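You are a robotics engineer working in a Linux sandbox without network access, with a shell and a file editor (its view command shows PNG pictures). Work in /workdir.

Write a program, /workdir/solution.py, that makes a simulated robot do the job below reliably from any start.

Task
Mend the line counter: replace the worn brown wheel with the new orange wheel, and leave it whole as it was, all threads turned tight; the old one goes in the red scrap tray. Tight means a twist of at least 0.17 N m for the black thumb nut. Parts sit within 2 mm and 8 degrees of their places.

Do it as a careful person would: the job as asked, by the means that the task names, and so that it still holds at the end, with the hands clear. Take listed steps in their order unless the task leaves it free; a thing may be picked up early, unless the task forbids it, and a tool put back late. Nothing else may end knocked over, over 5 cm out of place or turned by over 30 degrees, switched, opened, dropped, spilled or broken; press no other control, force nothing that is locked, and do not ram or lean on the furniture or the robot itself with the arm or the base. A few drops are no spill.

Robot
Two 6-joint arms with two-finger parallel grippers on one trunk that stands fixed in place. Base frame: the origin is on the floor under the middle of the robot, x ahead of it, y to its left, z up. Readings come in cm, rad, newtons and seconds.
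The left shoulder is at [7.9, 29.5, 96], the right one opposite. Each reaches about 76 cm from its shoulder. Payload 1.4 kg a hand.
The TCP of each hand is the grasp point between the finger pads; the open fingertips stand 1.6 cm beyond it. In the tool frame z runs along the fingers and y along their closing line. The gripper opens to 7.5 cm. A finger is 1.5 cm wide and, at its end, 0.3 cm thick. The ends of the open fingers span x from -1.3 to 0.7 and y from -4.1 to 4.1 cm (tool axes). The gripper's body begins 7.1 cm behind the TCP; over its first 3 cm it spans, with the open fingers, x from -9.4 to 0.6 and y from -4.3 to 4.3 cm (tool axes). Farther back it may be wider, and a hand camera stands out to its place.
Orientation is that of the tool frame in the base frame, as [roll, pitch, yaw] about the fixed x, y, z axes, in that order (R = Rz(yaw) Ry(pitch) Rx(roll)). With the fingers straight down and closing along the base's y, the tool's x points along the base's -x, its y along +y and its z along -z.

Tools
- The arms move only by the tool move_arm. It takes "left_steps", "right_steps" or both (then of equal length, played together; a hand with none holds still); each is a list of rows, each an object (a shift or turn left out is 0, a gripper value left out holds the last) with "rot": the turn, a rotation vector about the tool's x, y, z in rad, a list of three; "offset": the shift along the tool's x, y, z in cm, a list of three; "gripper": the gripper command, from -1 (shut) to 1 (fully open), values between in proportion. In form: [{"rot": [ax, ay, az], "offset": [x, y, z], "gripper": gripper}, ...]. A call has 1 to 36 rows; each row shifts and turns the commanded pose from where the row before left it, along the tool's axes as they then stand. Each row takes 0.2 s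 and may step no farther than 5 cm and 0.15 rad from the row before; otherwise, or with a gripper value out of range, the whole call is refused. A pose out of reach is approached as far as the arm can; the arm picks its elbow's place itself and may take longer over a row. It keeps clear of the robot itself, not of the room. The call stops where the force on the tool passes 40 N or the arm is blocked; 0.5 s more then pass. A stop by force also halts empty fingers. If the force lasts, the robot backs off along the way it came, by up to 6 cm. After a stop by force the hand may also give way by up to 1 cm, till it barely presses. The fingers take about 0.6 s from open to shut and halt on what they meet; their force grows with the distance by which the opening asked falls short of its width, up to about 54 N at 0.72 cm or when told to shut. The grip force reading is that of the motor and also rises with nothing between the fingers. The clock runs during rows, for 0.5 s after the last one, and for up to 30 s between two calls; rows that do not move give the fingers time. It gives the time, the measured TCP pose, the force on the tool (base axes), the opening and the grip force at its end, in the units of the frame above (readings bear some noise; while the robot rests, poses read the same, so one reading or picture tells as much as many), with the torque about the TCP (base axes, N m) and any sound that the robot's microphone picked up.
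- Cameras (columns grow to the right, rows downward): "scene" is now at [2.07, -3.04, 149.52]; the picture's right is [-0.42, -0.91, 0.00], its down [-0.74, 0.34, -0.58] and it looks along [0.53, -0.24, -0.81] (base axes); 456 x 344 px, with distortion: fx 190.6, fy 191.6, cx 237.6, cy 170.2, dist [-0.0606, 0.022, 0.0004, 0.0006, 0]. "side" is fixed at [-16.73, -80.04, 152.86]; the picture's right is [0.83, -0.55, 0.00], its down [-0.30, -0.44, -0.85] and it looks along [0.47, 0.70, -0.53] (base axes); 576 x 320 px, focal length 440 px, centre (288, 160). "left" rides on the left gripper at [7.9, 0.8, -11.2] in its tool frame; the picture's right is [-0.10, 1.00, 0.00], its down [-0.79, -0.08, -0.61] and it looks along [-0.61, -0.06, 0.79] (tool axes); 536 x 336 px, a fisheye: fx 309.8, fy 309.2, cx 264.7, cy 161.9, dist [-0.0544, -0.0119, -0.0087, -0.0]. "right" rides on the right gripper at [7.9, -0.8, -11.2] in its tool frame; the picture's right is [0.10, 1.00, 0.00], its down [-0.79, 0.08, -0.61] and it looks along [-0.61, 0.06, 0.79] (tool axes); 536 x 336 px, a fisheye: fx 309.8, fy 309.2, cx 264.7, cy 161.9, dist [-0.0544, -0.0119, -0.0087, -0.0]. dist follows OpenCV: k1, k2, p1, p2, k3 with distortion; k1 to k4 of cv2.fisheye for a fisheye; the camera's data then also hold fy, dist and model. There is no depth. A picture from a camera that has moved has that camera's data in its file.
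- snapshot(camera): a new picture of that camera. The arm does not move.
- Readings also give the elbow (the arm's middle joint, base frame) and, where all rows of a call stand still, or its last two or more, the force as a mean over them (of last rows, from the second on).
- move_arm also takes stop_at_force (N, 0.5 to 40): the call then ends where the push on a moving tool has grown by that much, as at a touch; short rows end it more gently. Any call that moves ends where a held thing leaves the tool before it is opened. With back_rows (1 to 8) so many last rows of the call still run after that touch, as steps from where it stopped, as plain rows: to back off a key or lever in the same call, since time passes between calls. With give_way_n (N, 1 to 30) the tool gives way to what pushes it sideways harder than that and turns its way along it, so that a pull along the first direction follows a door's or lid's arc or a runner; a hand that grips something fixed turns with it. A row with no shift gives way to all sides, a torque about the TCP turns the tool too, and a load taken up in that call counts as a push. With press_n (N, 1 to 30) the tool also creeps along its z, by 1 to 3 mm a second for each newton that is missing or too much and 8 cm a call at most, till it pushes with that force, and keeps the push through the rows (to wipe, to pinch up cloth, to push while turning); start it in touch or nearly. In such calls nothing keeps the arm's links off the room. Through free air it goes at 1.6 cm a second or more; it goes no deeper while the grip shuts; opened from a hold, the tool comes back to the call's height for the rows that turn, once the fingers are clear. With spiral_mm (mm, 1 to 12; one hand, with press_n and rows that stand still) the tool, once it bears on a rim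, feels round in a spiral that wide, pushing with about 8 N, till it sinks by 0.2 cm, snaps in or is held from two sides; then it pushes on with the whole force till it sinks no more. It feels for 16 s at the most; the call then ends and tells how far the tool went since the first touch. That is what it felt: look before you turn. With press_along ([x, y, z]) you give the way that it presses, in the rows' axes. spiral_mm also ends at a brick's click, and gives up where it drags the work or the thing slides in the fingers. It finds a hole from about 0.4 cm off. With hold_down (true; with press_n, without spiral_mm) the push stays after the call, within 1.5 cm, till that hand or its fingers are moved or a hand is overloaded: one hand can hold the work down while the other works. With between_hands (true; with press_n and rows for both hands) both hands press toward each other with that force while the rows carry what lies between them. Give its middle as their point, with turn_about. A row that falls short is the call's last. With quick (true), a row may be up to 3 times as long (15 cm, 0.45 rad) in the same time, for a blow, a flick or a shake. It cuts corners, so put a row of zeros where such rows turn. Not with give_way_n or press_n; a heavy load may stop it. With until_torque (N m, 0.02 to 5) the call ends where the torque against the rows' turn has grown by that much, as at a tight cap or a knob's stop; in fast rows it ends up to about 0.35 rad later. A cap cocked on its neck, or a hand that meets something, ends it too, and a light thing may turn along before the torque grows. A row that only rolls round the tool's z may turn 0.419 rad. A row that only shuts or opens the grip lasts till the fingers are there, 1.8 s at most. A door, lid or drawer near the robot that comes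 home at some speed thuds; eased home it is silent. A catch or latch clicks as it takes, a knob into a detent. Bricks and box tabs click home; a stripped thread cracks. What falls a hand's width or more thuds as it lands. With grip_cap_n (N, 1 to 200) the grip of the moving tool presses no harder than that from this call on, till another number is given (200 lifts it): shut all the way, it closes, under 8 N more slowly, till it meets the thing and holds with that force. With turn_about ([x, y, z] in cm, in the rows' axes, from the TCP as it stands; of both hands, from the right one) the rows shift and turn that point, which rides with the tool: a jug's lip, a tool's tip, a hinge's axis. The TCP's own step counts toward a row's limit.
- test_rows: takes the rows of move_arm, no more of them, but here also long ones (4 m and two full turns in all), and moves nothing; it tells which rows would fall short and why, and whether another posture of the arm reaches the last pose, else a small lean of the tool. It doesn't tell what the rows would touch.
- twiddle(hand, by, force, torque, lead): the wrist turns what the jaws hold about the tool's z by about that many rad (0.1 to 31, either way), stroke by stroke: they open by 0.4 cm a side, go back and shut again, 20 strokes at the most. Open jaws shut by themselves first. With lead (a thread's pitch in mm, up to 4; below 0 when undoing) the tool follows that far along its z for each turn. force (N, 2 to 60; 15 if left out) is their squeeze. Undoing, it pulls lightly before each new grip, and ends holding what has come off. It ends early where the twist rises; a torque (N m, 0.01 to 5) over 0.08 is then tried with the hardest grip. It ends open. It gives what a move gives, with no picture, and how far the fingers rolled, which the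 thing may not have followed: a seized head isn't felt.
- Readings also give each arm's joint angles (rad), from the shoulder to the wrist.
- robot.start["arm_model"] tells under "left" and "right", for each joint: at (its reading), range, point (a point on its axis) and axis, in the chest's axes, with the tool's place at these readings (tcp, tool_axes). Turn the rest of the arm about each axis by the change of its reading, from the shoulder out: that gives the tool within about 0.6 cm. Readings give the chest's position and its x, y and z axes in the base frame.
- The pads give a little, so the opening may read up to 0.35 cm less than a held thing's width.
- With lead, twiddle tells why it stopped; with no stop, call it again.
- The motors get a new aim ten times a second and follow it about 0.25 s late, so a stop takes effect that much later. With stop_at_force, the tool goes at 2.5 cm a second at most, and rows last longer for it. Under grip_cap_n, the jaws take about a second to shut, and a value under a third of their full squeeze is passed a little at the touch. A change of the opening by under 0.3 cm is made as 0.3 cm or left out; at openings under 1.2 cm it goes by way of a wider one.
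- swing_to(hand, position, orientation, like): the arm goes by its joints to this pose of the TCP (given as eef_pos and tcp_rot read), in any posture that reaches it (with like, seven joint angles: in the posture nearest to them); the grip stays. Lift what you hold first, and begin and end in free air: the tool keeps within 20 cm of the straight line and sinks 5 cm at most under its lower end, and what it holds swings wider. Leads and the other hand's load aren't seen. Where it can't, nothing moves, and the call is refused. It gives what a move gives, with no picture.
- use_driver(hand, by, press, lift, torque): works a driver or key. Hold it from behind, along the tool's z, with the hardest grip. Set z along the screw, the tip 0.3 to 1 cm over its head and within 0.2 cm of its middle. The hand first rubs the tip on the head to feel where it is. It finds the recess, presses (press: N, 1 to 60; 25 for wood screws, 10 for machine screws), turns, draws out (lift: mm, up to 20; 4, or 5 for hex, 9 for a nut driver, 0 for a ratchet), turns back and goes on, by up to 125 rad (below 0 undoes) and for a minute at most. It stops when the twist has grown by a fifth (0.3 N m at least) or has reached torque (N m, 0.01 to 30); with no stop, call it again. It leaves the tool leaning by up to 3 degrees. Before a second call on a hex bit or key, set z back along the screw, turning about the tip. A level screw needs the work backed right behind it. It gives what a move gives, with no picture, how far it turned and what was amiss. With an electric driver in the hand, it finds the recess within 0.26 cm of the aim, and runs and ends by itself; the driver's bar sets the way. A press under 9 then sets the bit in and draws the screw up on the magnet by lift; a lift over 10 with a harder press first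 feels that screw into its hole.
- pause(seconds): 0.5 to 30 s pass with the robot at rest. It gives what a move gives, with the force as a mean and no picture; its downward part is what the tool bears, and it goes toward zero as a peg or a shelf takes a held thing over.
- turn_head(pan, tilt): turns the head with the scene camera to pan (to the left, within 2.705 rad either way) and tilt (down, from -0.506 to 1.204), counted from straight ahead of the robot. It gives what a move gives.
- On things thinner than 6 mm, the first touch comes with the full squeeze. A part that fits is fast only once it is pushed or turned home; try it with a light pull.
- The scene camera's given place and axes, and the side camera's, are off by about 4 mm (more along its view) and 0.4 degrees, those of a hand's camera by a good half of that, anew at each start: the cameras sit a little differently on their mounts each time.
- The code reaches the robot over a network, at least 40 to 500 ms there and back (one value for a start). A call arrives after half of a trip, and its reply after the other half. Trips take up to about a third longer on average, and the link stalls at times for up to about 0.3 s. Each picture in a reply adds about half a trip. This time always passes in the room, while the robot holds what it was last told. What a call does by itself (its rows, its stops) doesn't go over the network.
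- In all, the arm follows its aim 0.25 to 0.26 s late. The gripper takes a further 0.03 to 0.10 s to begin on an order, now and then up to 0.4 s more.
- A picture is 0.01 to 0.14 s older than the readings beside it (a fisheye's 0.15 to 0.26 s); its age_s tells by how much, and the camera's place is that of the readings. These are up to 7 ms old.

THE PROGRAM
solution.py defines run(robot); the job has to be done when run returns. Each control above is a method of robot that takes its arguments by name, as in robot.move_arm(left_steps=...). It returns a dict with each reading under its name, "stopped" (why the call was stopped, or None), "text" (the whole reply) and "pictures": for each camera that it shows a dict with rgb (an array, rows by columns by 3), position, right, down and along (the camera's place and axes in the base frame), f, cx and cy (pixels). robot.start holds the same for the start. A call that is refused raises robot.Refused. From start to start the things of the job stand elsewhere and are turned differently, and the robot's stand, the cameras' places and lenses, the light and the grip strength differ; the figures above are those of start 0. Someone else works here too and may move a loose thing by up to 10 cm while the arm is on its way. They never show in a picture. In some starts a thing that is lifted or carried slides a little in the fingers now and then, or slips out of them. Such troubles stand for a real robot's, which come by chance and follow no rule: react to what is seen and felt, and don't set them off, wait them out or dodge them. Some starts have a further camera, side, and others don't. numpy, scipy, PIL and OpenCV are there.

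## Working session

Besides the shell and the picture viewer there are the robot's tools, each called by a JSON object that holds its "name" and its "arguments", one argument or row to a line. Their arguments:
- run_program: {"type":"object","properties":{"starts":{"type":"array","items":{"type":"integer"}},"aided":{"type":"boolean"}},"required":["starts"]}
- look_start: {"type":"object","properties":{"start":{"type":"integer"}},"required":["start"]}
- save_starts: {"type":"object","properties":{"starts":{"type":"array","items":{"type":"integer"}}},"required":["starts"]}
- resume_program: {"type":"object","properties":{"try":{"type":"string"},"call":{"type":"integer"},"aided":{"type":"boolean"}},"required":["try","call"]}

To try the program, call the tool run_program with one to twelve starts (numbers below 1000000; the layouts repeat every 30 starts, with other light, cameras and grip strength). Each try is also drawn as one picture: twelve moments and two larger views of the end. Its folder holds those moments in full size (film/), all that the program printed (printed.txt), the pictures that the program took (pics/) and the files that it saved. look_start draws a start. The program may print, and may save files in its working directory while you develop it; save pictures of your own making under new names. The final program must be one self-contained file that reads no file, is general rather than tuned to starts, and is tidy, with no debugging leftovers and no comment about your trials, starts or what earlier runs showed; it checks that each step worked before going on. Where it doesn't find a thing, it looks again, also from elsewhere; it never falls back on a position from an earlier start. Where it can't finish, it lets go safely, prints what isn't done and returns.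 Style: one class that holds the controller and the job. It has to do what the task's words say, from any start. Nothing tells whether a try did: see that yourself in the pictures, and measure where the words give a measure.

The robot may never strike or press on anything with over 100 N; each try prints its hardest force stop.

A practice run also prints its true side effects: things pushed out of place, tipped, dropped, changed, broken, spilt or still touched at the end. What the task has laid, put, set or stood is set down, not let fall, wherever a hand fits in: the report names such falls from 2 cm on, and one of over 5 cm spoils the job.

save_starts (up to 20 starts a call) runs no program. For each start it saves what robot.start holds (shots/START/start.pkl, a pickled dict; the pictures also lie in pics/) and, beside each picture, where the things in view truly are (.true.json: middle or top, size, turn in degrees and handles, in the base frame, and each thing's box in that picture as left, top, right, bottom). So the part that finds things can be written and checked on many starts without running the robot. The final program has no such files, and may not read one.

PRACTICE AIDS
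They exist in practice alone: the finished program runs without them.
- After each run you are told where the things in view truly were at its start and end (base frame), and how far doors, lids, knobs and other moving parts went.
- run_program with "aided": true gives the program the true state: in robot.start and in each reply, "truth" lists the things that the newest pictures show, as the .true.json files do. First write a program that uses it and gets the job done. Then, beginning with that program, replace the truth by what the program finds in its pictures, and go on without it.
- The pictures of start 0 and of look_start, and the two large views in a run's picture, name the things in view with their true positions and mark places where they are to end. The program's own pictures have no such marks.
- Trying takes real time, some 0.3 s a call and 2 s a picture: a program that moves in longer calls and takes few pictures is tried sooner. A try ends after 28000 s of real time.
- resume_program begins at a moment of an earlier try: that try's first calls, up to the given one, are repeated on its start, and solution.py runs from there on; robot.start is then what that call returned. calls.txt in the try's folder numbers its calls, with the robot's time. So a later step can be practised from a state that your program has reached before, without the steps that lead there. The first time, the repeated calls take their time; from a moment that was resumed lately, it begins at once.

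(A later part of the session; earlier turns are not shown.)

```bash
cd /workdir && sed -n 420,866p dev/job.py
```

```text
            found = self.sight(pic, name, guess, (2, 2, 0.12, 0.01, 0.01, 0.3), reach=24)
            shown = min(1, max(found.share / 0.6, found.count / 100))
            rating = found.good * shown - max(0, abs(found.pose[2, 3] - guess[2, 3]) - 0.25)
            if found.count > 20 and rating > best:
                best, pose = rating, found.pose
            if best > 0.8:
                break
        if pose is not None:
            self.where[name] = level(pose[:3, 3], yaw_of(pose))
        return pose is not None

    def view(self, point, turn):
        """Looks at a point on the table from above with whichever hand gets there; None if none does."""
        arms = [self.arm] if self.load else sorted(self.arms, key=lambda arm: arm is not self.arm)
        for arm, yaw, tilt in product(arms, turn + np.array([0, 0.4, -0.4]), TILTS):
            pose = level((*point, 0), yaw) @ frame((-1 - 13 * np.tan(tilt), 0, 0)) @ pinch(13, tilt)
            if self.margin(arm, pose) > 0.15 and self.clearance(pose, 7.5) > 2:
                self.use(arm)
                self.travel(pose, gap=None if self.load else 7.5)
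                return self.look()

    def seek(self, name):
        """Searches the table for a thing, from its last place outward and then from other sides."""
        last = self.where[name][:2, 3] if name in self.where else np.zeros(2)
        points = sorted(product((-16, -6, 7), (-26, -13, 0, 13, 24)), key=lambda point: norm(point - last))
        for turn in 0, 0.8, -0.8:
            for point in [last] + points[:5 if turn else None]:
                pic = self.view(point, turn)
                if pic and self.spot(pic, name):
                    return
        raise RuntimeError(f'the {name} is not to be found')

    def on_seat(self, pic, name):
        """Whether a part that was last near its axle or stud sits on it. A nut may sit anywhere along its thread."""
        seat, last = PARTS[name].seat, self.where.get(name)
        if name == 'tray' or last is None or norm((last[:3, 3] - seat)[:2]) > 3:
            return False
        for height in np.linspace(seat[2], THREAD_START, 3) if 'nut' in name else seat[2:]:
            guess = frame((*seat[:2], height))
            found = self.sight(pic, name, guess, (0.03, 0.03, 0.2, 0.01, 0.01, 0.01))
            if found.good > 0.6 and found.count > 15 and norm((found.pose - guess)[:3, 3]) < 0.18:
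                self.where[name] = guess
                self.seated.add(name)
                return True
        return False

    def parking(self, name):
        """Level poses on the free table for a part, the best first."""
        def footprint(name, pose):
            local = apply(inv(pose), np.dstack([GRID, 0 * GRID[..., 0]]))[..., :2]
            half = {'stand': (5.6, 7.5), 'tray': (6, 5), 'bridge': (0, 5.5)}.get(name, (0, 0))
            return norm(np.maximum(np.abs(local) - half, 0), axis=-1) < (0.1 if name in ('stand', 'tray') else PARTS[name].radius)

        free = self.free.copy()
        for other, pose in (*self.where.items(), *self.spots.items()):
            if other != name:
                free &= ~footprint(other, pose)
        room = cv2.distanceTransform(free.astype(np.uint8), cv2.DIST_L2, 5) * CELL
        if name == 'bridge':
            room = cv2.erode(room, np.ones((1, round(11 / CELL))))
        room -= PARTS[name].radius
        score = np.minimum(room, 3) - 0.1 * norm((GRID - (-8, 0)) * (1, 0.8), axis=-1) - 0.15 * np.maximum(GRID[..., 0] + 3, 0)
        order = np.argsort(-score[room > 1])
        return (frame((*point, 0)) for point in GRID[room > 1][order[::4]])

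    # ------------------------------------------------------------ taking and putting

    def reserve(self, name):
        for spot in self.parking(name):
            if max(self.margin(arm, spot @ pinch(0, TILTS[0]), spot @ pinch(9, TILTS[0])) for arm in self.arms) > 0.25:
                self.spots[name] = spot
                return
        raise RuntimeError(f'there is no room on the table for the {name}')

    def target(self, name, goal):
        if goal == 'table' and name not in self.spots:
            self.reserve(name)
        if goal == 'tray':
            return frame((*self.where['tray'][:2, 3], TRAY_FLOOR))
        return self.spots[name] if goal == 'table' else frame(PARTS[name].seat)

    def best_yaw(self, arm, name, point, grasp, yaws, gap):
        """The cost and the yaw of the best of these ways for the hand to stand at a part."""
        options = []
        for yaw in yaws:
            pose = level(point, yaw) @ grasp
            margin = self.margin(arm, pose, raised(pose, max(2, 10 - point[2])))
            cost = abs(yaw) + 15 * max(0, 0.35 - margin) + 50 * (margin < 0.12)
            if cost < 50:
                room = self.clearance(pose @ frame((0, 0, -1.2)), gap, without=name)
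                cost += 3 * max(0, 1.2 - room) + 20 * (room < 0.2)
            options.append((cost, yaw))
        return min(options)

    def span(self, arm, name, grasp):
        """The widest turn that the hand can make about a nut's stud."""
        def within(yaw):
            poses = (self.counter @ level(seat + (0, 0, up), yaw) @ grasp @ correction for up in (0, 3))
            return all(room > 0.14 and joints[2] > 0.9 * ELBOW for joints, room in (solve(arm, pose, start) for pose in poses))

        seat = PARTS[name].seat
        read = self.to_read(arm, frame(seat) @ grasp)
        correction, start = inv(self.counter @ frame(seat) @ grasp) @ read, solve(arm, read, arm.home)[0]
        return [way * max(takewhile(lambda yaw: within(way * yaw), np.linspace(0, 1.75, 11)), default=0) for way in (-1, 1)]

    def plan(self, name, goal):
        """Chooses the hand, its lean and its yaw at both ends for moving a part."""
        spec, start, end, plans = PARTS[name], self.where[name], self.target(name, goal), []
        yaws = np.radians((0, 20, -20, 40, -40, 60, -60, 80, -80))
        for tilt, arm, turn in product(TILTS, self.arms, np.arange(4) * np.pi / 2 if name == 'bridge' else (0,)):
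            extra = 3 * abs(tilt - TILTS[0]) + 0.5 * (arm is not self.arm)
            if any(plan.cost < extra + 0.2 for plan in plans):
                continue
            width = 2 * spec.radius if name != 'bridge' else 2.8 if turn % np.pi else 4.0
            plan = SimpleNamespace(arm=arm, grasp=pinch(spec.hold, tilt), width=width - 0.05, gap=width + 1.5, turn=turn,
                                   trim=np.zeros(3), goal=goal)
            first, last = ([wrap(yaw_of(pose) + turn)] if name == 'bridge' else yaws for pose in (start, end))
            cost, plan.yaw = self.best_yaw(arm, name, start[:3, 3], plan.grasp, first, plan.gap)
            if cost > 50:
                continue
            more, plan.end_yaw = self.best_yaw(arm, name, end[:3, 3], plan.grasp, last, plan.gap)
            if 'nut' in name and (name in self.seated or goal == 'seat') and more < 50:
                plan.span = self.span(arm, name, plan.grasp)
                more += 1.5 * (3.5 - np.ptp(plan.span)) + 50 * (np.ptp(plan.span) < 1)
            plan.cost = cost + more + extra
            plans.append(plan)
        return min((plan for plan in plans if plan.cost < 50), key=lambda plan: plan.cost, default=None)

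    def approach(self, name, goal):
        """Brings the open hand over a part, following it if it has moved, and gives the plan for moving it."""
        for _ in range(4):
            if name not in self.where:
                self.seek(name)
            plan, expected = self.plan(name, goal) or self.plan(name, 'table'), self.where[name]
            if not plan:
                raise RuntimeError(f'the {name} is out of reach')
            self.use(plan.arm)
            point = expected[:3, 3]
            self.travel(level((*point[:2], max(point[2] + 3.5, LOWEST)), plan.yaw) @ plan.grasp, plan.gap)
            pic = self.look()
            if name in self.seated:
                return plan
            if not self.spot(pic, name):
                self.seek(name)
                continue
            turned = wrap(yaw_of(self.where[name]) - yaw_of(expected)) * (name == 'bridge')
            if norm((self.where[name] - expected)[:3, 3]) < 1.5 and abs(turned) < 0.3 and name not in self.seated:
                plan.yaw += turned
                return plan
        raise InterruptedError(f'the {name} does not stay where it was seen')

    def pick(self, name, plan):
        """Takes a part, and measures how it then sits in the fingers."""
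        point = self.where[name][:3, 3]
        self.close_in(level(point, plan.yaw) @ plan.grasp)
        self.play([], rest=3, gap=0, grip_cap_n=200)
        if not self.grips(plan.width):
            raise InterruptedError(f'the fingers missed the {name}')
        tool = self.true()
        if name not in self.seated:
            point = point - tool[:3, 1] * ((point - tool[:3, 3]) @ tool[:3, 1])
        self.seated.discard(name)
        self.take(name, plan, inv(level(point, yaw_of(tool) - plan.turn)) @ tool)
        pic = self.look()
        guess = level((*self.where[name][:2, 3], point[2]), yaw_of(self.where[name]))
        self.measure_load(pic, guess, (0.3, 0.3, 0.08, 0.008, 0.008, 0.03))

    def take(self, name, plan, grasp):
        self.load = SimpleNamespace(name=name, width=self.felt('finger_gap'), grasp=grasp, gap=plan.gap)

    def measure_load(self, pic, guess, spread, reach=0):
        found = self.sight(pic, self.load.name, guess, spread, reach)
        if found.good > 0.55 and found.count > 20:
            self.load.grasp = inv(found.pose) @ inv(pic.pose) @ pic.tool
            self.where[self.load.name] = found.pose
        return found

    def load_height(self):
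        return self.lowest(self.true())

    def unload(self, height=None):
        """Notes that the part is out of the fingers and lies under them; gives its name."""
        name, pose, self.load = self.load.name, self.true() @ inv(self.load.grasp), None
        self.where[name] = level((*pose[:2, 3], self.ground(pose[:, 3], name) if height is None else height), yaw_of(pose))
        return name

    def release(self, height):
        """Lets go of the part, which rests at this height, and lifts the hand off it."""
        gap = self.load.gap
        self.unload(height)
        self.relax()
        self.play([], rest=3, gap=gap)
        self.glide(raised(self.true(), 4), step=1.5, rest=3)

    def set_down(self, goal, yaw):
        """Lays the part in hand on the table or in the tray, after a look at the place."""
        name = self.load.name
        for _ in range(5):
            point = self.target(name, goal)[:3, 3]
            self.travel(level(point + (0, 0, LOWEST + 1.5 * (goal == 'tray')), yaw) @ self.load.grasp)
            pic = self.look()
            if goal == 'tray':
                if not self.spot(pic, 'tray'):
                    self.seek('tray')
                elif norm(self.where['tray'][:2, 3] - point[:2]) < 2:
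                    point = self.target(name, goal)[:3, 3]
                    break
            else:
                view = self.top_view(pic, 0.5, self.scene(pic))
                taken = (view > 0) & (view != COLOURS.index('brown'))
                near = norm(np.maximum(np.abs(GRID - point[:2]) - (0, 5.5 * (name == 'bridge')), 0), axis=-1) < PARTS[name].radius + 0.8
                if taken[near].mean() < 0.12:
                    break
                self.free &= ~(taken & (norm(GRID - point[:2], axis=-1) < 10))
                del self.spots[name]
        else:
            raise InterruptedError(f'found no clear place for the {name}')
        pose = level(point, yaw) @ self.load.grasp
        self.glide(raised(pose, 1.2), step=1.5, rest=0)
        self.glide(raised(pose, -0.5), step=0.3)
        if self.load_height() > point[2] + 0.6:
            raise InterruptedError(f'the {name} came down on something')
        self.release(point[2])

    def thread_on(self, yaw):
        """Lowers the part in hand over its axle or studs. Where it lands beside them it lifts, looks and tries again."""
        spec, drifts = PARTS[self.load.name], []
        depth = 0.15 if 'nut' in self.load.name else 0.55

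        def over(offset, height):
            return level((*(spec.seat[:2] + offset), spec.pin + height), yaw) @ self.load.grasp

        self.travel(over(0, 1.8))
        for peck in PECKS:
            offset = peck - np.mean(drifts or [(0, 0)], axis=0)
            self.settle(over(offset, 0.9))
            self.check_load(self.look())
            self.settle(over(offset, 0.9))
            self.descend(over(offset, 0), (0.5, 0.2))
            self.glide(over(offset, -0.6), step=0.17)
            drifts.append((self.true() @ inv(self.load.grasp))[:2, 3] - spec.seat[:2] - offset)
            if spec.pin - depth < self.load_height() < spec.pin - 0.13:
                self.glide(over(-drifts[-1], -1.3), step=0.17)
            if self.load_height() < spec.pin - depth:
                return
            pic = self.look()
            landed = self.where[self.load.name]
            self.measure_load(pic, raised(landed, spec.pin - 0.05 - landed[2, 3]), (0.3, 0.3, 0.1, 0.02, 0.02, 0.03), reach=8)
        raise InterruptedError(f'the {self.load.name} does not go on')

    def check_load(self, pic):
        """Measures the part anew if it has slid in the fingers."""
        name = self.load.name
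        expected = self.where[name]
        found = self.sight(pic, name, expected, (0.3, 0.05, 0.3, 0.01, 0.05, 0.01), reach=16)
        shift = norm(np.subtract(*project(pic, apply(pic.pose, [found.pose[:3, 3], expected[:3, 3]]))))
        if found.good > 0.6 and found.count > 20 and shift > 2.5:
            self.load.grasp = inv(found.pose) @ inv(pic.pose) @ pic.tool

    def seat(self, yaw):
        """Puts the part in hand on its axle or studs and takes it all the way down."""
        name, seat = self.load.name, PARTS[self.load.name].seat
        self.thread_on(yaw)
        for _ in range(6):
            height = self.load_height()
            self.glide(level((*seat[:2], max(height - 2, seat[2] - 0.4 if height > seat[2] + 0.8 else seat[2] - 1)), yaw)
                       @ self.load.grasp, step=0.35)
            if self.load_height() < seat[2] + 0.2:
                break
        else:
            raise InterruptedError(f'the {name} sticks above its place')
        self.release(seat[2])

    # ------------------------------------------------------------ the nuts

    def stroke(self, point, grasp, first, last, lift=(0, 0)):
        """Turns the hand about a stud; lift lists the heights that it passes through on the way."""
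        parts = np.linspace(0, 1, int(abs(last - first) / 0.33) + 2)[1:]
        heights = np.interp(parts, np.linspace(0, 1, len(lift)), lift)
        poses = (level(point + (0, 0, height), first + (last - first) * part) @ grasp for part, height in zip(parts, heights))
        self.follow([self.to_read(self.arm, pose) for pose in poses], quick=True)

    def reach_nut(self, name, plan, yaw):
        """Looks at a nut from both ends of the stroke and brings the open fingers down round it at this end."""
        point = self.where[name][:3, 3]
        for end in sum(plan.span) - yaw, yaw:
            self.glide(level(point + (0, 0, 3), end) @ plan.grasp, rest=3, gap=plan.gap)
            self.look()
        self.close_in(level(point, yaw) @ plan.grasp)

    def grip_nut(self, name, plan, yaw, force):
        self.play([], rest=2 if force > 100 else 6, gap=0, grip_cap_n=force)
        if not self.grips(plan.width):
            raise InterruptedError(f'the fingers missed the {name}')
        self.take(name, plan, inv(level(self.where[name][:3, 3], yaw)) @ self.true())

    def swing_back(self, name, plan, first, last):
        """Lets go of a nut that has been turned from last to first, and returns for the next stroke."""
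        point, self.load = self.where[name][:3, 3], None
        point[2] = np.clip(point[2] + PITCH * (first - last) / (2 * np.pi), PARTS[name].seat[2], THREAD_START)
        self.play([], rest=1, gap=plan.gap)
        self.stroke(point + plan.trim, plan.grasp, first, last, lift=(0, 0.9, 0.9, 0.9, 0))
        plan.trim = np.clip(plan.trim + 0.6 * (point - (self.true() @ inv(plan.grasp))[:3, 3]), -0.6, 0.6)
        if not self.arrived(level(point, last) @ plan.grasp):
            self.close_in(level(point, last) @ plan.grasp)

    def comes_off(self, name, yaw):
        """Whether the nut in hand follows a light pull."""
        point = self.where[name][:3, 3]
        self.glide(level(point + (0, 0, 1.2), yaw) @ self.load.grasp, step=0.3)
        self.relax()
        free = self.load_height() > point[2] + 0.55
        (self.seated.discard if free else self.seated.add)(name)
        return free

    def unscrew(self, name, plan):
        """Turns a nut off stroke by stroke, pulling lightly, and ends holding it."""
        low, high = plan.span
        self.reach_nut(name, plan, low)
        for _ in range(int(MOST_TURNS * 2 * np.pi / (high - low))):
            point = self.where[name][:3, 3]
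            self.grip_nut(name, plan, low, 200)
            self.stroke(point, self.load.grasp, low, high, lift=(0, 0.2, 0.8))
            self.relax()
            if self.load_height() > point[2] + 0.25 and self.comes_off(name, high):
                return
            self.swing_back(name, plan, high, low)
        raise InterruptedError(f'the {name} does not come off')

    def start_thread(self, name, plan):
        """Turns the nut in hand onto its stud till it withstands a light pull."""
        low, high = plan.span
        for _ in range(4):
            if name not in self.seated:
                self.thread_on(high)
                self.where[name] = frame((*PARTS[name].seat[:2], THREAD_START))
            self.stroke(self.where[name][:3, 3] - (0, 0, 0.3), self.load.grasp, high, low)
            if not self.comes_off(name, low):
                return self.swing_back(name, plan, low, high)
        raise InterruptedError(f'the {name} does not take the thread')

    def screw_on(self, name, plan):
        """Turns a nut down till it is tight, the last of the way in short steps with a reading of the twist after each."""
        (low, high), seat, force, snug = plan.span, PARTS[name].seat, NUT_GRIP, False
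        if not self.load:
            self.reach_nut(name, plan, high)
            if self.where[name][2, 3] > THREAD_START - PITCH:
                self.grip_nut(name, plan, high, force)
        if self.load:
            self.start_thread(name, plan)
        for _ in range(int(MOST_TURNS * 2 * np.pi / (high - low))):
            point, twists = self.where[name][:3, 3], [0]
            snug = snug or point[2] < seat[2] + PITCH * (high - low + 0.8) / (2 * np.pi)
            yaws = np.linspace(high, low, 2 + int((high - low) / 0.22) * snug)
            self.grip_nut(name, plan, high, force)
            for first, last in zip(yaws, yaws[1:]):
                self.stroke(point, self.load.grasp, first, last)
                twists.append(self.felt('moment')[2])
                if snug and twists[-1] > TIGHT:
                    self.release(seat[2])
                    return self.glide(level(seat + (0, 0, 4)) @ plan.grasp, rest=3)
                if min(twists[-4:]) > TIGHT / 2:  # the fingers slip
                    force += 8
                    break
            snug = snug or twists[-1] > TIGHT / 2
            self.relax()
            self.swing_back(name, plan, last, high)
        raise InterruptedError(f'the {name} does not get tight')

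    # ------------------------------------------------------------ the job

    def move(self, name, goal):
        """One try at taking a part to the table, the tray or its seat. Where no hand reaches both places, it ends on the table."""
        plan, threaded = self.approach(name, goal), 'nut' in name
        if not threaded or name not in self.seated:
            self.pick(name, plan)
        elif plan.goal != 'seat':
            self.unscrew(name, plan)
        if plan.goal != 'seat':
            self.set_down(plan.goal, plan.end_yaw - plan.turn)
        elif threaded:
            self.screw_on(name, plan)
        else:
            self.seat(plan.end_yaw - plan.turn)
        self.seated.discard(name)
        if not self.spot(self.look(), name):
            raise InterruptedError(f'the {name} is not seen at its place')

    def place_of(self, name):
        point = self.where[name][:3, 3]
        if name in self.seated:
            return 'seat' if point[2] < PARTS[name].seat[2] + 0.15 else 'stud'
        if 'tray' in self.where and (np.abs(apply(inv(self.where['tray']), point)) < (4, 3, 1)).all():
            return 'tray'
        return 'table' if point[2] < 0.3 else 'counter'

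    def let_go(self):
        """Leaves the hand empty and clear of what it held."""
        if self.load and self.load.name in self.seated:
            self.release(self.where[self.load.name][2, 3])
        elif self.load:
            self.set_down('table', 0.0)
        elif self.arm:
            self.play([], rest=2, gap=min(self.felt('finger_gap') + 1.5, 7.5))
            self.glide(raised(self.true(), 3), step=1.5)

    def step(self, name, goal):
        """Brings a part to its goal. After a failed try it frees the hand and finds out where the part has got to."""
        failed = False
        if goal == 'tray' and 'tray' not in self.where:
            self.seek('tray')
        for _ in range(10):
            try:
                if failed:
                    self.let_go()
                    self.seated.discard(name)
                    self.seek(name)
                if not failed or self.place_of(name) != goal or goal == 'table' or 'nut' in name:
                    self.move(name, goal)
                failed = False
                if self.place_of(name) == goal:
                    return
            except InterruptedError as trouble:
                print(f'Trying again: {trouble}.')
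                failed = True
        raise RuntimeError(f'the {name} could not be brought to the {goal}')

    def mend(self):
        todo, troubles = list(STEPS), (RuntimeError, InterruptedError, self.robot.Refused)
        try:
            self.survey()
            for name in 'bridge', 'gear', 'spacer', 'left nut', 'right nut':
                self.reserve(name)
            while todo:
                self.step(*todo[0])
                del todo[0]
            print('Done: the new wheel is in, both nuts are tight and the old wheel lies in the tray.')
        except troubles as trouble:
            print(f'Giving up: {trouble}. Not done:', ', '.join(f'{name} to the {goal}' for name, goal in todo))
            with suppress(*troubles):
                self.let_go()
        with suppress(*troubles):
            self.retire()


def run(robot):
    Mender(robot).mend()
```

```bash
cd /workdir && cat dev/lib.py
```

```text
"""Replaces the worn wheel of a line counter.

The head camera maps the table. The hand cameras then fit a model of the counter and its parts to
the edges in their pictures, which tells where the hands truly are and how a part sits in the fingers.

Lengths are in cm and angles in rad. Poses are 4 x 4 matrices and, unless they are called "read",
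lie in the counter's frame: origin on the table under the axle, x away from the robot, y along the bridge.
"""
from contextlib import suppress
from functools import lru_cache
from itertools import islice, product, takewhile
from types import SimpleNamespace

import cv2
import numpy as np
from numpy.linalg import inv, norm
from scipy.spatial import ConvexHull
from scipy.spatial.transform import Rotation


# ---------------------------------------------------------------- poses and kinematics

def frame(shift=(0, 0, 0), turn=(0, 0, 0)):
    """A pose from a position and a rotation vector or matrix."""
    pose = np.eye(4)
    pose[:3, :3] = turn if np.ndim(turn) == 2 else cv2.Rodrigues(np.array(turn, float))[0]
    pose[:3, 3] = shift
    return pose


def level(point, yaw=0.0):
    return frame(point, (0, 0, yaw))


def apply(pose, points):
    return np.asarray(points, float) @ pose[:3, :3].T + pose[:3, 3]


def turn_of(pose):
    return cv2.Rodrigues(np.ascontiguousarray(pose[:3, :3]))[0][:, 0]


def twist_of(pose):
    return np.r_[pose[:3, 3], turn_of(pose)]


def yaw_of(pose):
    """Heading of a part or of the hand, told by its y axis."""
    return np.arctan2(-pose[0, 1], pose[1, 1])


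def wrap(angle):
    return (angle + np.pi) % (2 * np.pi) - np.pi


def line(start, end, step, turn_step):
    """Evenly spaced poses after start, up to and including end. The heading never goes round the back."""
    shift, swing = end[:3, 3] - start[:3, 3], np.array([0, 0, yaw_of(end) - yaw_of(start)])
    turn = turn_of(inv(frame(turn=swing) @ start) @ end)
    count = max(1, int(np.ceil(max(norm(shift) / step, (norm(swing) + norm(turn)) / turn_step))))
    return [frame(start[:3, 3] + shift * part, (frame(turn=swing * part) @ start @ frame(turn=turn * part))[:3, :3])
            for part in np.arange(1, count + 1) / count]


def forward(arm, joints):
    """The read pose of the tool, and the twist about the base's origin that each joint gives it."""
    pose, points, axes = np.eye(4), [], []
    for point, axis, angle in zip(arm.points, arm.axes, joints - arm.home):
        points.append(apply(pose, point))
        axes.append(pose[:3, :3] @ axis)
        link = frame(turn=axis * angle)
        link[:3, 3] = point - link[:3, :3] @ point
        pose = pose @ link
    return pose @ arm.home_pose, np.c_[np.cross(points, axes), axes].T


def solve(arm, pose, joints):
    """Joint angles for a read pose, and their least distance from a limit (negative if out of reach)."""
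    scale = np.array([1, 1, 1, 20, 20, 20])
    for _ in range(25):
        reached, twists = forward(arm, joints)
        miss = np.r_[pose[:3, 3] - reached[:3, 3], turn_of(pose @ inv(reached))] * scale
        if norm(miss) < 0.002:
            return joints, min((joints - arm.limits[0]).min(), (arm.limits[1] - joints).min())
        slope = about(reached[:3, 3]) @ twists * scale[:, None]
        step = np.linalg.solve(slope.T @ slope + 0.5 * np.eye(6), slope.T @ miss)
        joints = np.clip(joints + step / max(1, np.abs(step).max() / 0.4), *arm.limits)
    return joints, -1.0


def about(point):
    """Turns a twist about the origin into the same motion told at this point."""
    matrix = np.eye(6)
    matrix[:3, 3:] = np.cross(point, np.eye(3))
    return matrix


# ---------------------------------------------------------------- what things look like

# Tones (see tone) relative to that of the table's wood.
PALETTE = {'wood': (0, 0, 0), 'green': (-0.18, -1.27, -0.34), 'black': (-1.15, -0.6, -0.52),
           'white': (0.4, -0.52, -0.46), 'brown': (-0.65, 0.1, -0.08), 'brass': (-0.35, 0.45, 0.95),
           'orange': (0, 0.95, 0.4), 'red': (-0.6, 2.4, -0.3), 'cloth': (0, -1.3, 0.7),
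           'steel': (-0.2, -0.7, -0.42), 'bright': (0.2, -0.56, -0.49), 'finger': (-1.06, -0.46, -0.41)}
COLOURS, TONES = list(PALETTE), np.array(list(PALETTE.values()))
WOOD_TONE = np.array([4.8, 0.5, 0.47])
PLATE_TOP, TRAY_FLOOR = 1.2, 0.4
CAMERA = [(x, y, z) for x, z in ((9.9, -9.7), (6.0, -12.6), (8.0, -15.2), (11.9, -12.3)) for y in (-3.2, 3.2)]


def solid(colour, corners, fitted=True):
    """A convex body. One that is not fitted only hides what lies behind it."""
    hull = ConvexHull(corners)
    planes = hull.equations
    face, corner = np.nonzero(hull.neighbors > np.arange(len(planes))[:, None])
    faces = planes[np.c_[face, hull.neighbors[face, corner]]]
    edges = hull.points[np.c_[hull.simplices[face, (corner + 1) % 3], hull.simplices[face, (corner + 2) % 3]]]
    sharp = (faces[:, 0, :3] * faces[:, 1, :3]).sum(1) < 1 - 1e-8
    middle = hull.points.mean(0)
    return SimpleNamespace(colour=COLOURS.index(colour), fitted=fitted, edges=edges[sharp], faces=faces[sharp],
                           planes=np.unique(planes.round(7), axis=0), middle=middle,
                           radius=norm(hull.points - middle, axis=1).max())


def rod(colour, at, radius, low, high, bevel=0.0, half=(0, 0), fitted=True):
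    """An upright cylinder; with half, a block whose corners are rounded with that radius."""
    count = 32 if radius > 0.75 else 16
    angles = (np.arange(count) + 0.5) * 2 * np.pi / count
    ring = np.c_[np.cos(angles), np.sin(angles)]
    rings = [(radius, low), (radius, high - bevel), (radius - bevel, high)]
    corners = [np.c_[np.sign(ring) * half + ring * r * (1 + 3.3 / count ** 2), np.full(count, z)] for r, z in rings]
    return solid(colour, np.vstack(corners) + at, fitted)


def stand():
    """The fixed part of the counter: plate, roller, axle, screws and posts."""
    origin = np.zeros(3)
    solids = [rod('green', (0.75, 0, 0), 0.02, 0, 1.2, half=(4.8, 7.46)), rod('white', (3.67, 0, 0), 0.8, 1.85, 3.32),
              rod('steel', origin, 0.8, 1.2, 1.72, fitted=False), rod('bright', origin, 0.8, 1.72, 1.75),
              rod('steel', origin, 0.4, 1.2, 6.08, fitted=False), rod('bright', origin, 0.4, 6.08, 6.18, 0.09)]
    solids += [rod('bright', (x, y, 0), 0.28, 1.2, 1.5, 0.05) for x, y in product((-3.17, 4.67), (-6.5, 6.5))]
    for at in (0, -5.8, 0), (0, 5.8, 0):
        solids += [rod('steel', at, 0.7, 1.2, 5.54, fitted=False), rod('bright', at, 0.7, 5.54, 5.56),
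                   rod('bright', at, 0.26, 5.6, 7.52, 0.08)]
    return solids


def shape(name, at=(0, 0, 0)):
    """The solids of a loose thing that has the middle of its underside at this point."""
    if 'nut' in name:
        return [rod('black', at, 1.25, 0.42, 1.4, 0.05), rod('black', at, 0.7, 0, 0.42, fitted=False)]
    if 'wheel' in name:
        return [rod(PARTS[name].colour, at, 2.575, 0, 1.6, 0.07), rod('bright', at, 1.785, 1.59, 1.61)]
    if name == 'bridge':
        return [rod('green', at, 0.82, 0, 1, half=(0.68, 6.18)), rod('black', at, 0.15, 1, 2.8, 0.1, (1.23, 1.82)),
                rod('white', np.add(at, (0.285, 0, 0)), 0.01, 2.8, 2.81, half=(0.56, 1.52))]
    if name == 'tray':
        walls = [((0, side * 4.85, 0), (5.5, 0)) for side in (-1, 1)] + [((side * 5.85, 0, 0), (0, 4.5)) for side in (-1, 1)]
        return [rod('red', np.add(at, middle), 0.15, 0, 3, half=half) for middle, half in walls] + [
            rod('red', at, 0.3, 0, TRAY_FLOOR, half=(5.5, 4.5))]
    return [rod(PARTS[name].colour, at, PARTS[name].radius, 0, 1)]


def fingers(gap):
    """The fingers and the gripper's body, in the tool frame."""
    sections = [(1.69, 0.56, -0.66, 0.3, 0.01), (-0.91, 0.6, -2.83, 0.69, 0.07), (-3.91, 0.95, -4.65, 1.52, 0.07),
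                (-7.1, 1.2, -6.5, 2.9, 0.07)]
    solids = [solid('finger', list(product((-9.4, 1), (-4.3, 4.3), (-6.6, -13))), False)]
    for side, index in product((-1, 1), range(3)):
        corners = [(x, side * (gap / 2 + y), z) for z, front, back, thick, inset in sections[index:index + 2]
                   for x, y in ((front, inset), (front, thick), (back, inset), (back, 0.3))]
        solids.append(solid('finger', corners, index < 2))
    return solids


@lru_cache(None)
def hand(gap):
    """The fingers, the gripper's body and the camera on its bracket, in the tool frame."""
    bracket = [(x, y, z) for x, z in ((0.6, -11), (0.6, -16), (8.0, -15.2), (6.0, -12.6)) for y in (-2, 2)]
    return fingers(gap) + [solid('finger', CAMERA, False), solid('finger', bracket, False)]


def edge_points(solids):
    """Points all along the edges of these solids."""
    edges = np.vstack([s.edges for s in solids])
    points = edges[:, :1] + (edges[:, 1:] - edges[:, :1]) * np.linspace(0, 1, 20)[:, None]
    return np.unique((points.reshape(-1, 3) / 0.2).round(), axis=0) * 0.2


def part(colour, radius, height, hold=0.0, seat=(0, 0, 0), pin=6.2):
    """hold: height of the fingertips over its underside; pin: height of the top of its axle or stud."""
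    return SimpleNamespace(colour=colour, radius=radius, height=height, hold=hold, seat=np.array(seat, float), pin=pin)


PARTS = {'left nut': part('black', 1.26, 1.4, 0.6, (0, 5.8, 6.6), 7.5),
         'right nut': part('black', 1.26, 1.4, 0.6, (0, -5.8, 6.6), 7.5),
         'bridge': part('green', 2.0, 2.8, 1.4, (0, 0, 5.6), 7.5),
         'gear': part('brass', 1.47, 1.0, 0.33, (0, 0, 4.4)),
         'spacer': part('white', 0.86, 1.0, 0.3, (0, 0, 3.4)),
         'old wheel': part('brown', 2.6, 1.6, 0.45, (0, 0, 1.8)),
         'new wheel': part('orange', 2.6, 1.6, 0.45, (0, 0, 1.8)),
         'tray': part('red', 6.0, 3.0)}


# ---------------------------------------------------------------- fitting solids to a picture

def tone(rgb):
    """Log brightness and two log colour ratios: light and colour cast only add to these."""
    log = np.log(rgb + 10)
    return np.stack([log.mean(-1), 3 * (log[..., 0] - log[..., 1]), 1.5 * (log[..., 1] - log[..., 2])], -1)


def project(pic, points):
    """Pixels of points given in the camera's frame."""
    k = pic.dist
    off = np.hypot(points[..., 0], points[..., 1]) + 1e-9
    if pic.model == 'fisheye':
        t = np.arctan2(off, points[..., 2])
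        t = t * (1 + k[0] * t ** 2 + k[1] * t ** 4 + k[2] * t ** 6 + k[3] * t ** 8)
    else:
        t = off / np.maximum(points[..., 2], 1e-3)
        t = t * (1 + k[0] * t ** 2 + k[1] * t ** 4 + k[4] * t ** 6)
    return points[..., :2] * (t / off)[..., None] * (pic.f, pic.fy) + (pic.cx, pic.cy)


def rays(pic, pixels):
    """Unit directions of a hand camera's pixels."""
    k = pic.dist
    flat = (pixels - (pic.cx, pic.cy)) / (pic.f, pic.fy)
    off = t = norm(flat, axis=-1) + 1e-9
    for _ in range(6):
        t = np.minimum(off / (1 + k[0] * t ** 2 + k[1] * t ** 4 + k[2] * t ** 6 + k[3] * t ** 8), 1.3)
    return np.concatenate([flat * (np.sin(t) / off)[..., None], np.cos(t)[..., None]], -1)


def in_view(pic, points, pixels):
    height, width = pic.rgb.shape[:2]
    inside = ((pixels > 3) & (pixels < (width - 4, height - 4))).all(-1)
    return inside & (points[..., 2] > 0.5 * norm(points, axis=-1))


def sample(image, pixels):
    pixels = pixels.astype(np.float32)
    return cv2.remap(image, pixels[..., 0], pixels[..., 1], cv2.INTER_LINEAR, borderMode=cv2.BORDER_REPLICATE)


def cast(scene, directions):
    """Depth and index (-1 for none) of the first of the (solid, pose in the camera's frame) that each ray hits."""
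    depth, which = np.full(len(directions), np.inf), np.full(len(directions), -1)
    for index, (body, pose) in enumerate(scene):
        middle = apply(pose, body.middle)
        near = np.nonzero(middle @ middle - (directions @ middle) ** 2 < body.radius ** 2)[0]
        normals = body.planes[:, :3] @ pose[:3, :3].T
        along = directions[near] @ normals.T
        reach = (normals @ pose[:3, 3] - body.planes[:, 3]) / np.where(np.abs(along) < 1e-9, 1e-9, along)
        enter = np.where(along < 0, reach, -np.inf).max(1)
        hit = (enter > 0) & (enter < np.where(along >= 0, reach, np.inf).min(1)) & (enter < depth[near])
        depth[near[hit]], which[near[hit]] = enter[hit], index
    return depth, which


def outline(pic, solids, pose, others, step=2.5):
    """The points of the solids' silhouettes that ought to show, with the step in tone across each."""
    eye, marks = inv(pose)[:, 3], []
    for index, body in enumerate(solids):
        facing = body.faces @ eye > 0
        edges = body.edges[facing[:, 0] != facing[:, 1]]
        if not body.fitted or not len(edges):
            continue
        ends = project(pic, apply(pose, edges))
        length = norm(ends[:, 1] - ends[:, 0], axis=1) + 1e-9
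        total = np.cumsum(length)
        at = np.arange(step / 2, total[-1], step)
        edge = np.searchsorted(total, at)
        along = edges[edge, 0] - edges[edge, 1]
        points = edges[edge, 1] + along * ((total[edge] - at) / length[edge])[:, None]
        marks.append(np.c_[points, along / norm(along, axis=1)[:, None], body.middle - points, np.full(len(at), index)])
    marks = np.vstack(marks)
    points, owner = marks[:, :3], marks[:, 9]
    seen = apply(pose, points)
    pixels = project(pic, seen)
    tangent, inward = (project(pic, apply(pose, points + 0.01 * marks[:, k:k + 3])) - pixels for k in (3, 6))
    normals = tangent[:, ::-1] * (1, -1) / (norm(tangent, axis=1)[:, None] + 1e-12)
    normals *= -np.sign((inward * normals).sum(1))[:, None]
    scene = [(body, pose) for body in solids] + others
    across = np.array([-1.5, -0.4, 0.4, 1.5, -4.5, 4.5])[:, None, None]
    depth, which = (a.reshape(6, -1) for a in cast(scene, rays(pic, pixels + across * normals).reshape(-1, 3)))
    colour = np.array([body.colour for body, _ in scene] + [0])[which]
    finger = colour == COLOURS.index('finger')
    keep = (in_view(pic, seen, pixels) & (which[1] == owner) & (depth[2] > norm(seen, axis=1) - 0.3)
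            & (colour[0] == colour[1]) & (colour[1] != colour[2]) & (colour[2] == colour[3])
            & (finger[1] | ~finger.any(0)))
    return SimpleNamespace(points=points[keep], pixels=pixels[keep], normals=normals[keep], share=keep.mean(),
                           steps=(TONES[colour[2]] - TONES[colour[1]])[keep])


def likeness(change, steps):
    """How much of the expected step in tone a change holds."""
    size = norm(steps, axis=-1)
    along = (change * steps).sum(-1) / size
    return np.maximum(along - 0.5 * np.sqrt(np.maximum((change ** 2).sum(-1) - along ** 2, 0)), 0) / size


def match(pic, edge, reach):
    """For each outline point: how far out along its normal the picture's edge lies, and how clear that is."""
    def profile(image, offsets):
        return sample(image, edge.pixels[:, None] + offsets[..., None] * edge.normals[:, None])

    offsets = np.arange(-reach - 1.5, reach + 1.51, 0.5)
    tones, offsets = profile(pic.tone, offsets), offsets[3:-3]
    score = likeness(tones[:, 6:] - tones[:, :-6], edge.steps[:, None])
    rows = np.arange(len(score))
    best = (np.sqrt(score) * np.exp(-0.5 * (offsets / reach) ** 2)).argmax(1)
    for way in (1, -1) * 4:
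        beside = np.clip(best + way, 0, len(offsets) - 1)
        best = np.where(score[rows, beside] > score[rows, best], beside, best)
    found, window = offsets[best], np.arange(-2, 2.01, 0.5)
    for _ in range(2):
        rgb = profile(pic.soft, found[:, None] + window)
        jump, shade = rgb[:, -1] - rgb[:, 0], rgb.mean(1) / norm(rgb.mean(1), axis=1, keepdims=True).clip(1)
        contrast = jump - 0.8 * shade * (jump * shade).sum(1, keepdims=True)
        slope = np.maximum(np.diff((rgb * contrast[:, None]).sum(2), axis=1), 0) ** 2 + 1e-9
        found = found + slope @ (window[1:] - 0.25) / slope.sum(1)
    score = score[rows, best]
    return found, np.clip(score / 0.35, 0, 1) * (score > 0.12)


def search(pic, solids, pose, others, reach, rolls=(0,), scales=(1,)):
    """Slides, rolls and scales the outline over the picture to where it matches best."""
    edge = outline(pic, solids, pose, others, step=4)
    if len(edge.points) < 6:
        return pose
    pitch = 2 if reach <= 24 else 3
    tones = cv2.GaussianBlur(pic.tone, (0, 0), pitch / 2)
    shifts = np.array(list(product(np.arange(-reach, reach + 0.1, pitch), repeat=2)))
    middle = apply(pose, edge.points.mean(0))
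    view, across, options = middle / norm(middle), pitch * edge.normals[:, None], []
    for roll, scale in product(rolls, scales):
        tried = frame(middle * (scale - 1), view * roll) @ pose
        pixels = project(pic, apply(tried, edge.points))[:, None] + shifts
        score = likeness(sample(tones, pixels + across) - sample(tones, pixels - across), edge.steps[:, None])
        score = np.minimum(score, 0.5).sum(0) * (1 - 0.15 * (shifts ** 2).sum(1) / reach ** 2)
        swing = np.cross(view, rays(pic, project(pic, middle) + shifts[score.argmax()]))
        options.append((score.max(), frame(turn=swing) @ tried))
    return max(options, key=lambda option: option[0])[1]


def fit(pic, solids, pose, others, prior, spread):
    """Refines a pose in the camera's frame; spread is the prior's doubt in each shift and turn of the body.

    Gives the pose, the share of the visible outline that matches (good), the share that is visible,
    the number of matched points and the information matrix of the match."""
    stiffness = np.diag(1 / np.square(spread))
    for reach in 6, 4, 3, 2.5:
        edge = outline(pic, solids, pose, others)
        if len(edge.points) < 8:
            return SimpleNamespace(pose=prior, good=0.0, share=0.0, count=0, information=np.zeros((6, 6)))
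        found, clear = match(pic, edge, reach)
        goal = edge.pixels + found[:, None] * edge.normals
        for cut in reach * np.array([1.5, 1, 0.7, 0.7]):
            seen = apply(pose, edge.points)
            pixels = project(pic, seen)
            miss = ((goal - pixels) * edge.normals).sum(1)
            slope = np.stack([((project(pic, seen + 0.01 * axis) - pixels) * edge.normals).sum(1) / 0.01
                              for axis in pose[:3, :3].T], 1)
            slope = np.c_[slope, np.cross(edge.points, slope)]
            weight = clear * np.maximum(1 - (miss / cut) ** 2, 0) ** 2
            information = slope.T @ (slope * weight[:, None])
            pull = slope.T @ (weight * miss) - stiffness @ twist_of(inv(prior) @ pose)
            pose = pose @ frame(*np.split(np.linalg.solve(information + stiffness, pull), 2))
    matched = (clear > 0) & (np.abs(miss) < 1.3)
    return SimpleNamespace(pose=pose, good=matched.mean(), share=edge.share, count=matched.sum(), information=information)
```

```bash
cd /workdir && cat dev/harness.py dev/build.sh /tmp/ed.py /tmp/ld.py /tmp/a1.py; ls runs | tail -30
```

```text
# ======================= development harness (never part of the final program)
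import pickle, base64, time as _time, builtins, traceback
np.set_printoptions(precision=2, suppress=True, linewidth=200)
class Proxy:
    def __init__(s, robot):
        s.r = robot; s.start = robot.start; s.Refused = robot.Refused; s.log = []; s.truth = robot.start.get('truth', []); s.t = robot.start.get('time')
    def __getattr__(s, name):
        def f(**k):
            r = getattr(s.r, name)(**k)
            s.log.append((name, k, {a: b for a, b in r.items() if a != 'text'}))
            s.truth = r.get('truth', s.truth); s.t = r.get('time', s.t)
            if r.get('stopped'): LOG('  STOPPED', r['stopped'][:110])
            for a, b in r.items():
                if 'out of reach' in a or 'sound' in a or 'heard' in a or 'microphone' in a: LOG('  KEY', a, b)
            return r
        return f
LOGF = open('dbg.txt', 'w'); PROXY = None; STATES = {}
def LOG(*a): builtins.print(f'{len(PROXY.log)} {PROXY.t:.0f}', ' '.join(' '.join(map(str, a)).replace('array', '').split()).replace('[ ', '[').replace(' ]', ']'), file=LOGF, flush=True)
def print(*a): builtins.print(f'[{len(PROXY.log)}]', *a); LOG('PRINT', *a)
TRUE = {'left nut': 'nut', 'right nut': 'nut', 'bridge': 'bridge', 'gear': 'gear', 'spacer': 'spacer', 'old wheel': 'brown', 'new wheel': 'orange', 'tray': 'red scrap'}
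class Dev(Mender):
    W = None
    def truth(s, name, near=None):
        """true underside middle in the true counter frame, yaw, tilt"""
        ts = [t for t in PROXY.truth if TRUE[name] in t['name'] and 'centre' in t]
        if s.W is None or not ts: return None
        out = [(apply(inv(s.W), t['centre']) - (0, 0, PARTS[name].height / 2), t['yaw'], t['tilt']) for t in ts]
        near = s.where[name][:3, 3] if near is None and name in s.where else near
        return min(out, key=lambda o: norm(o[0] - near) if near is not None else 0)
    def state(s):
        return pickle.dumps({k: v for k, v in vars(s).items() if k not in ('robot', 'shapes', 'edges')})
    def mark(s, tag):
        STATES[len(PROXY.log)] = s.state(); LOG('MARK', tag)
    def survey(s):
        b = [t for t in PROXY.truth if 'bridge' in t['name']]
        if b: s.W = level((*b[0]['centre'][:2], 74), np.radians(b[0]['yaw'] + 90))
        Mender.survey(s)
        LOG('counter', s.counter[:3, 3], np.degrees(yaw_of(s.counter)).round(1), {k: s.where[k][:2, 3] for k in ('tray', 'new wheel') if k in s.where})
    def step(s, name, goal):
        s.todo = STEPS.index((name, goal)) if (name, goal) in STEPS else s.todo
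        s.mark(f'===== {s.todo} {name} -> {goal}'); return Mender.step(s, name, goal)
    def plan(s, name, goal):
        t = _time.time(); p = Mender.plan(s, name, goal)
        LOG('plan', p and (p.arm.side, 'tilt %.0f' % np.degrees(np.arccos(-p.grasp[2, 2])), np.degrees([p.yaw, p.end_yaw, *getattr(p, 'span', [])]).round(), 'cost %.1f' % p.cost), 'to', s.target(name, goal)[:3, 3], '%.1fs' % (_time.time() - t)); return p
    def look(s):
        a = s.true(); pic = Mender.look(s); b = s.true(); f = pic.counter
        STATES[len(PROXY.log)] = s.state()
        LOG('  look good %.2f share %.2f n %d' % (f.good, f.share, f.count), 'tip', apply(b, FINGERTIP), 'moved', (apply(b, FINGERTIP) - apply(a, FINGERTIP)) * 10); return pic
    def sight(s, pic, name, guess, spread, reach=0):
        f = Mender.sight(s, pic, name, guess, spread, reach)
        if f.count > 15 or not reach: LOG('   sight', name, 'good %.2f share %.2f n %d' % (f.good, f.share, f.count), f.pose[:3, 3], 'moved', (f.pose - guess)[:3, 3] * 10, 'rot', np.degrees(turn_of(f.pose)).round(1), 'true', s.truth(name, f.pose[:3, 3]))
        return f
    def settle(s, pose):
        n = len(PROXY.log); Mender.settle(s, pose)
        LOG('  settle', len(PROXY.log) - n, 'miss', s.miss(s.to_read(s.arm, pose)) * 10, 'bias', s.arm.bias * 10)
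    def glide(s, *poses, **k):
        try: Mender.glide(s, *poses, **k)
        finally:
            if k.get('step', 2) < 0.5:
                LOG('  glide miss', s.miss(s.to_read(s.arm, poses[-1])) * 10, 'F', s.felt('contact_force'), *(('load', (s.true() @ inv(s.load.grasp))[:3, 3], 'true', s.truth(s.load.name)) if s.load else ()))
    def stroke(s, point, grasp, first, last, **k):
        Mender.stroke(s, point, grasp, first, last, **k)
        LOG('  stroke', (s.true() @ inv(grasp))[:3, 3] - point, 'M', s.felt('moment'), 'grip', s.felt('finger_gap'), s.felt('gripper_force'), 'true', s.truth('left nut', point))
    def arrived(s, pose):
        a = Mender.arrived(s, pose); LOG('  arrived', a, (apply(s.true(), FINGERTIP) - apply(pose, FINGERTIP)) * 10); return a
    def calibrate(s):
        Mender.calibrate(s); LOG('mount', twist_of(s.arm.mount @ inv(MOUNTS[s.arm.side])) * (10, 10, 10, 57, 57, 57))
BLOB = None
def run(robot):
    global PROXY
    PROXY = Proxy(robot)
    try:
        if BLOB is None:
            m = Dev(PROXY); m.mend(); m.mark('END')
            if GAUGE: gauge(m)
        else:
            m = Dev.__new__(Dev); vars(m).update(pickle.loads(base64.b64decode(BLOB))); m.robot = PROXY
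            m.shapes = {'stand': stand(), **{name: shape(name) for name in PARTS}}; m.edges = {n: edge_points(v) for n, v in m.shapes.items()}
            resume(m)
    except Exception:
        LOG(traceback.format_exc()); builtins.print(traceback.format_exc()[-150:])
    finally:
        pickle.dump((robot.start, PROXY.log, STATES), open('log.pkl', 'wb'))
def resume(m):
    for name, goal in STEPS[m.todo:]: m.step(name, goal)
    m.retire()

GAUGE = False
def gauge(m):
    for name in 'left nut', 'right nut':
        plan = m.approach(name, 'seat'); a = max(plan.span[0], -0.5); point = m.where[name][:3, 3]
        m.glide(level(point + (0, 0, 3), a) @ plan.grasp); m.settle(level(point + (0, 0, 1.1), a) @ plan.grasp); m.descend(level(point, a) @ plan.grasp)
        m.grip_nut(name, plan, a, 200); y0 = m.truth(name)[1]; out = []
        for yaws in a + np.linspace(0, 0.95, 4), a + np.arange(0.95, -0.1, -0.06):
            for p, q in zip(yaws, yaws[1:]):
                Mender.stroke(m, point, m.load.grasp, p, q); out.append('%d:%.2f' % ((m.truth(name)[1] - y0 + 180) % 360 - 180, m.felt('moment')[2]))
        LOG('GAUGE', name, *out[3:]); m.release(point[2])
#!/bin/bash
# build.sh final | dev | resume RUN CALL [EXP.py]
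cd /workdir
cat dev/lib.py dev/job.py > solution.py
[ "$1" = final ] && exit
cat dev/harness.py >> solution.py
if [ "$1" = resume ]; then
python3 -c "
import pickle,base64
print('BLOB =',repr(base64.b64encode(pickle.load(open('runs/$2/log.pkl','rb'))[2][$3]).decode()))" >> solution.py
[ -n "$4" ] && cat $4 >> solution.py
fi
python3 -c "import ast;ast.parse(open('solution.py').read())"
class E:
    def __init__(s,p): s.p=p; s.s=open(p).read()
    def rep(s,a,b,n=1):
        assert s.s.count(a)==n,(a,s.s.count(a)); s.s=s.s.replace(a,b)
    def between(s,a,b,new):
        i=s.s.index(a); j=s.s.index(b,i); s.s=s.s[:i]+new+s.s[j:]
    def save(s): open(s.p,'w').write(s.s)
J=E('/workdir/dev/job.py'); L=E('/workdir/dev/lib.py'); H=E('/workdir/dev/harness.py')
def save(): J.save(); L.save(); H.save()
import sys,pickle,json,glob,time; sys.path.insert(0,'/workdir/dev')
exec(open('/workdir/dev/lib.py').read()+open('/workdir/dev/job.py').read())
np.set_printoptions(precision=2,suppress=True,linewidth=200)
def load(run): return pickle.load(open(f'/workdir/runs/{run}/log.pkl','rb'))
def restore(run,call,L=None):
    start,log,states=L or load(run)
    m=Mender.__new__(Mender); vars(m).update(pickle.loads(states[call]))
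    m.shapes={'stand':stand(),**{n:shape(n) for n in PARTS}}; m.edges={n:edge_points(v) for n,v in m.shapes.items()}
    m.robot=SimpleNamespace(snapshot=lambda camera:log[call-1][2]); return m
exec(open('/tmp/ld.py').read())
run,c0,c1,side=sys.argv[1],int(sys.argv[2]),int(sys.argv[3]),sys.argv[4]
L=load(run); start,log,states=L
k=max(c for c in states if c<=c0); m=restore(run,k,L); arm=m.arm
cmd=arm.command.copy()
for c in range(k+1,c1+1):
    n,a,r=log[c-1]
    if n!='move_arm': continue
    rows=a[side+'_steps']; path=[]
    for row in rows:
        cmd=cmd@frame(row.get('offset',(0,0,0)),row.get('rot',(0,0,0))); path.append(cmd)
    m.now=r; read=m.reading(arm)
    q=np.array(r[side+'_joint angles'])[arm.real]
    qc=solve(arm,cmd,q)[0]; qr=solve(arm,read,q)[0]
    prev=solve(arm,path[-2],q)[0] if len(path)>1 else qc
    if c>=c0: print(c,len(rows),'q',q,'cmd-read',((qc-qr)*1000).round(),'lastrow',((qc-prev)*1000).round(),'tip',apply(m.true(),FINGERTIP),'gap',r[side+'_finger_gap'],'F',r[side+'_contact_force'])
    if r['stopped']: cmd=read
020_start14
020_start22
020_start28
020_start3
020_start4
020_start5
020_start7
020_start8
021_start1
021_start11
021_start13
021_start14
021_start17
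021_start2
021_start28
021_start3
021_start6
021_start9
022_start13
022_start18
022_start19
022_start21
022_start23
022_start24
022_start25
022_start26
022_start29
022_start36
022_start44
022_start67
```

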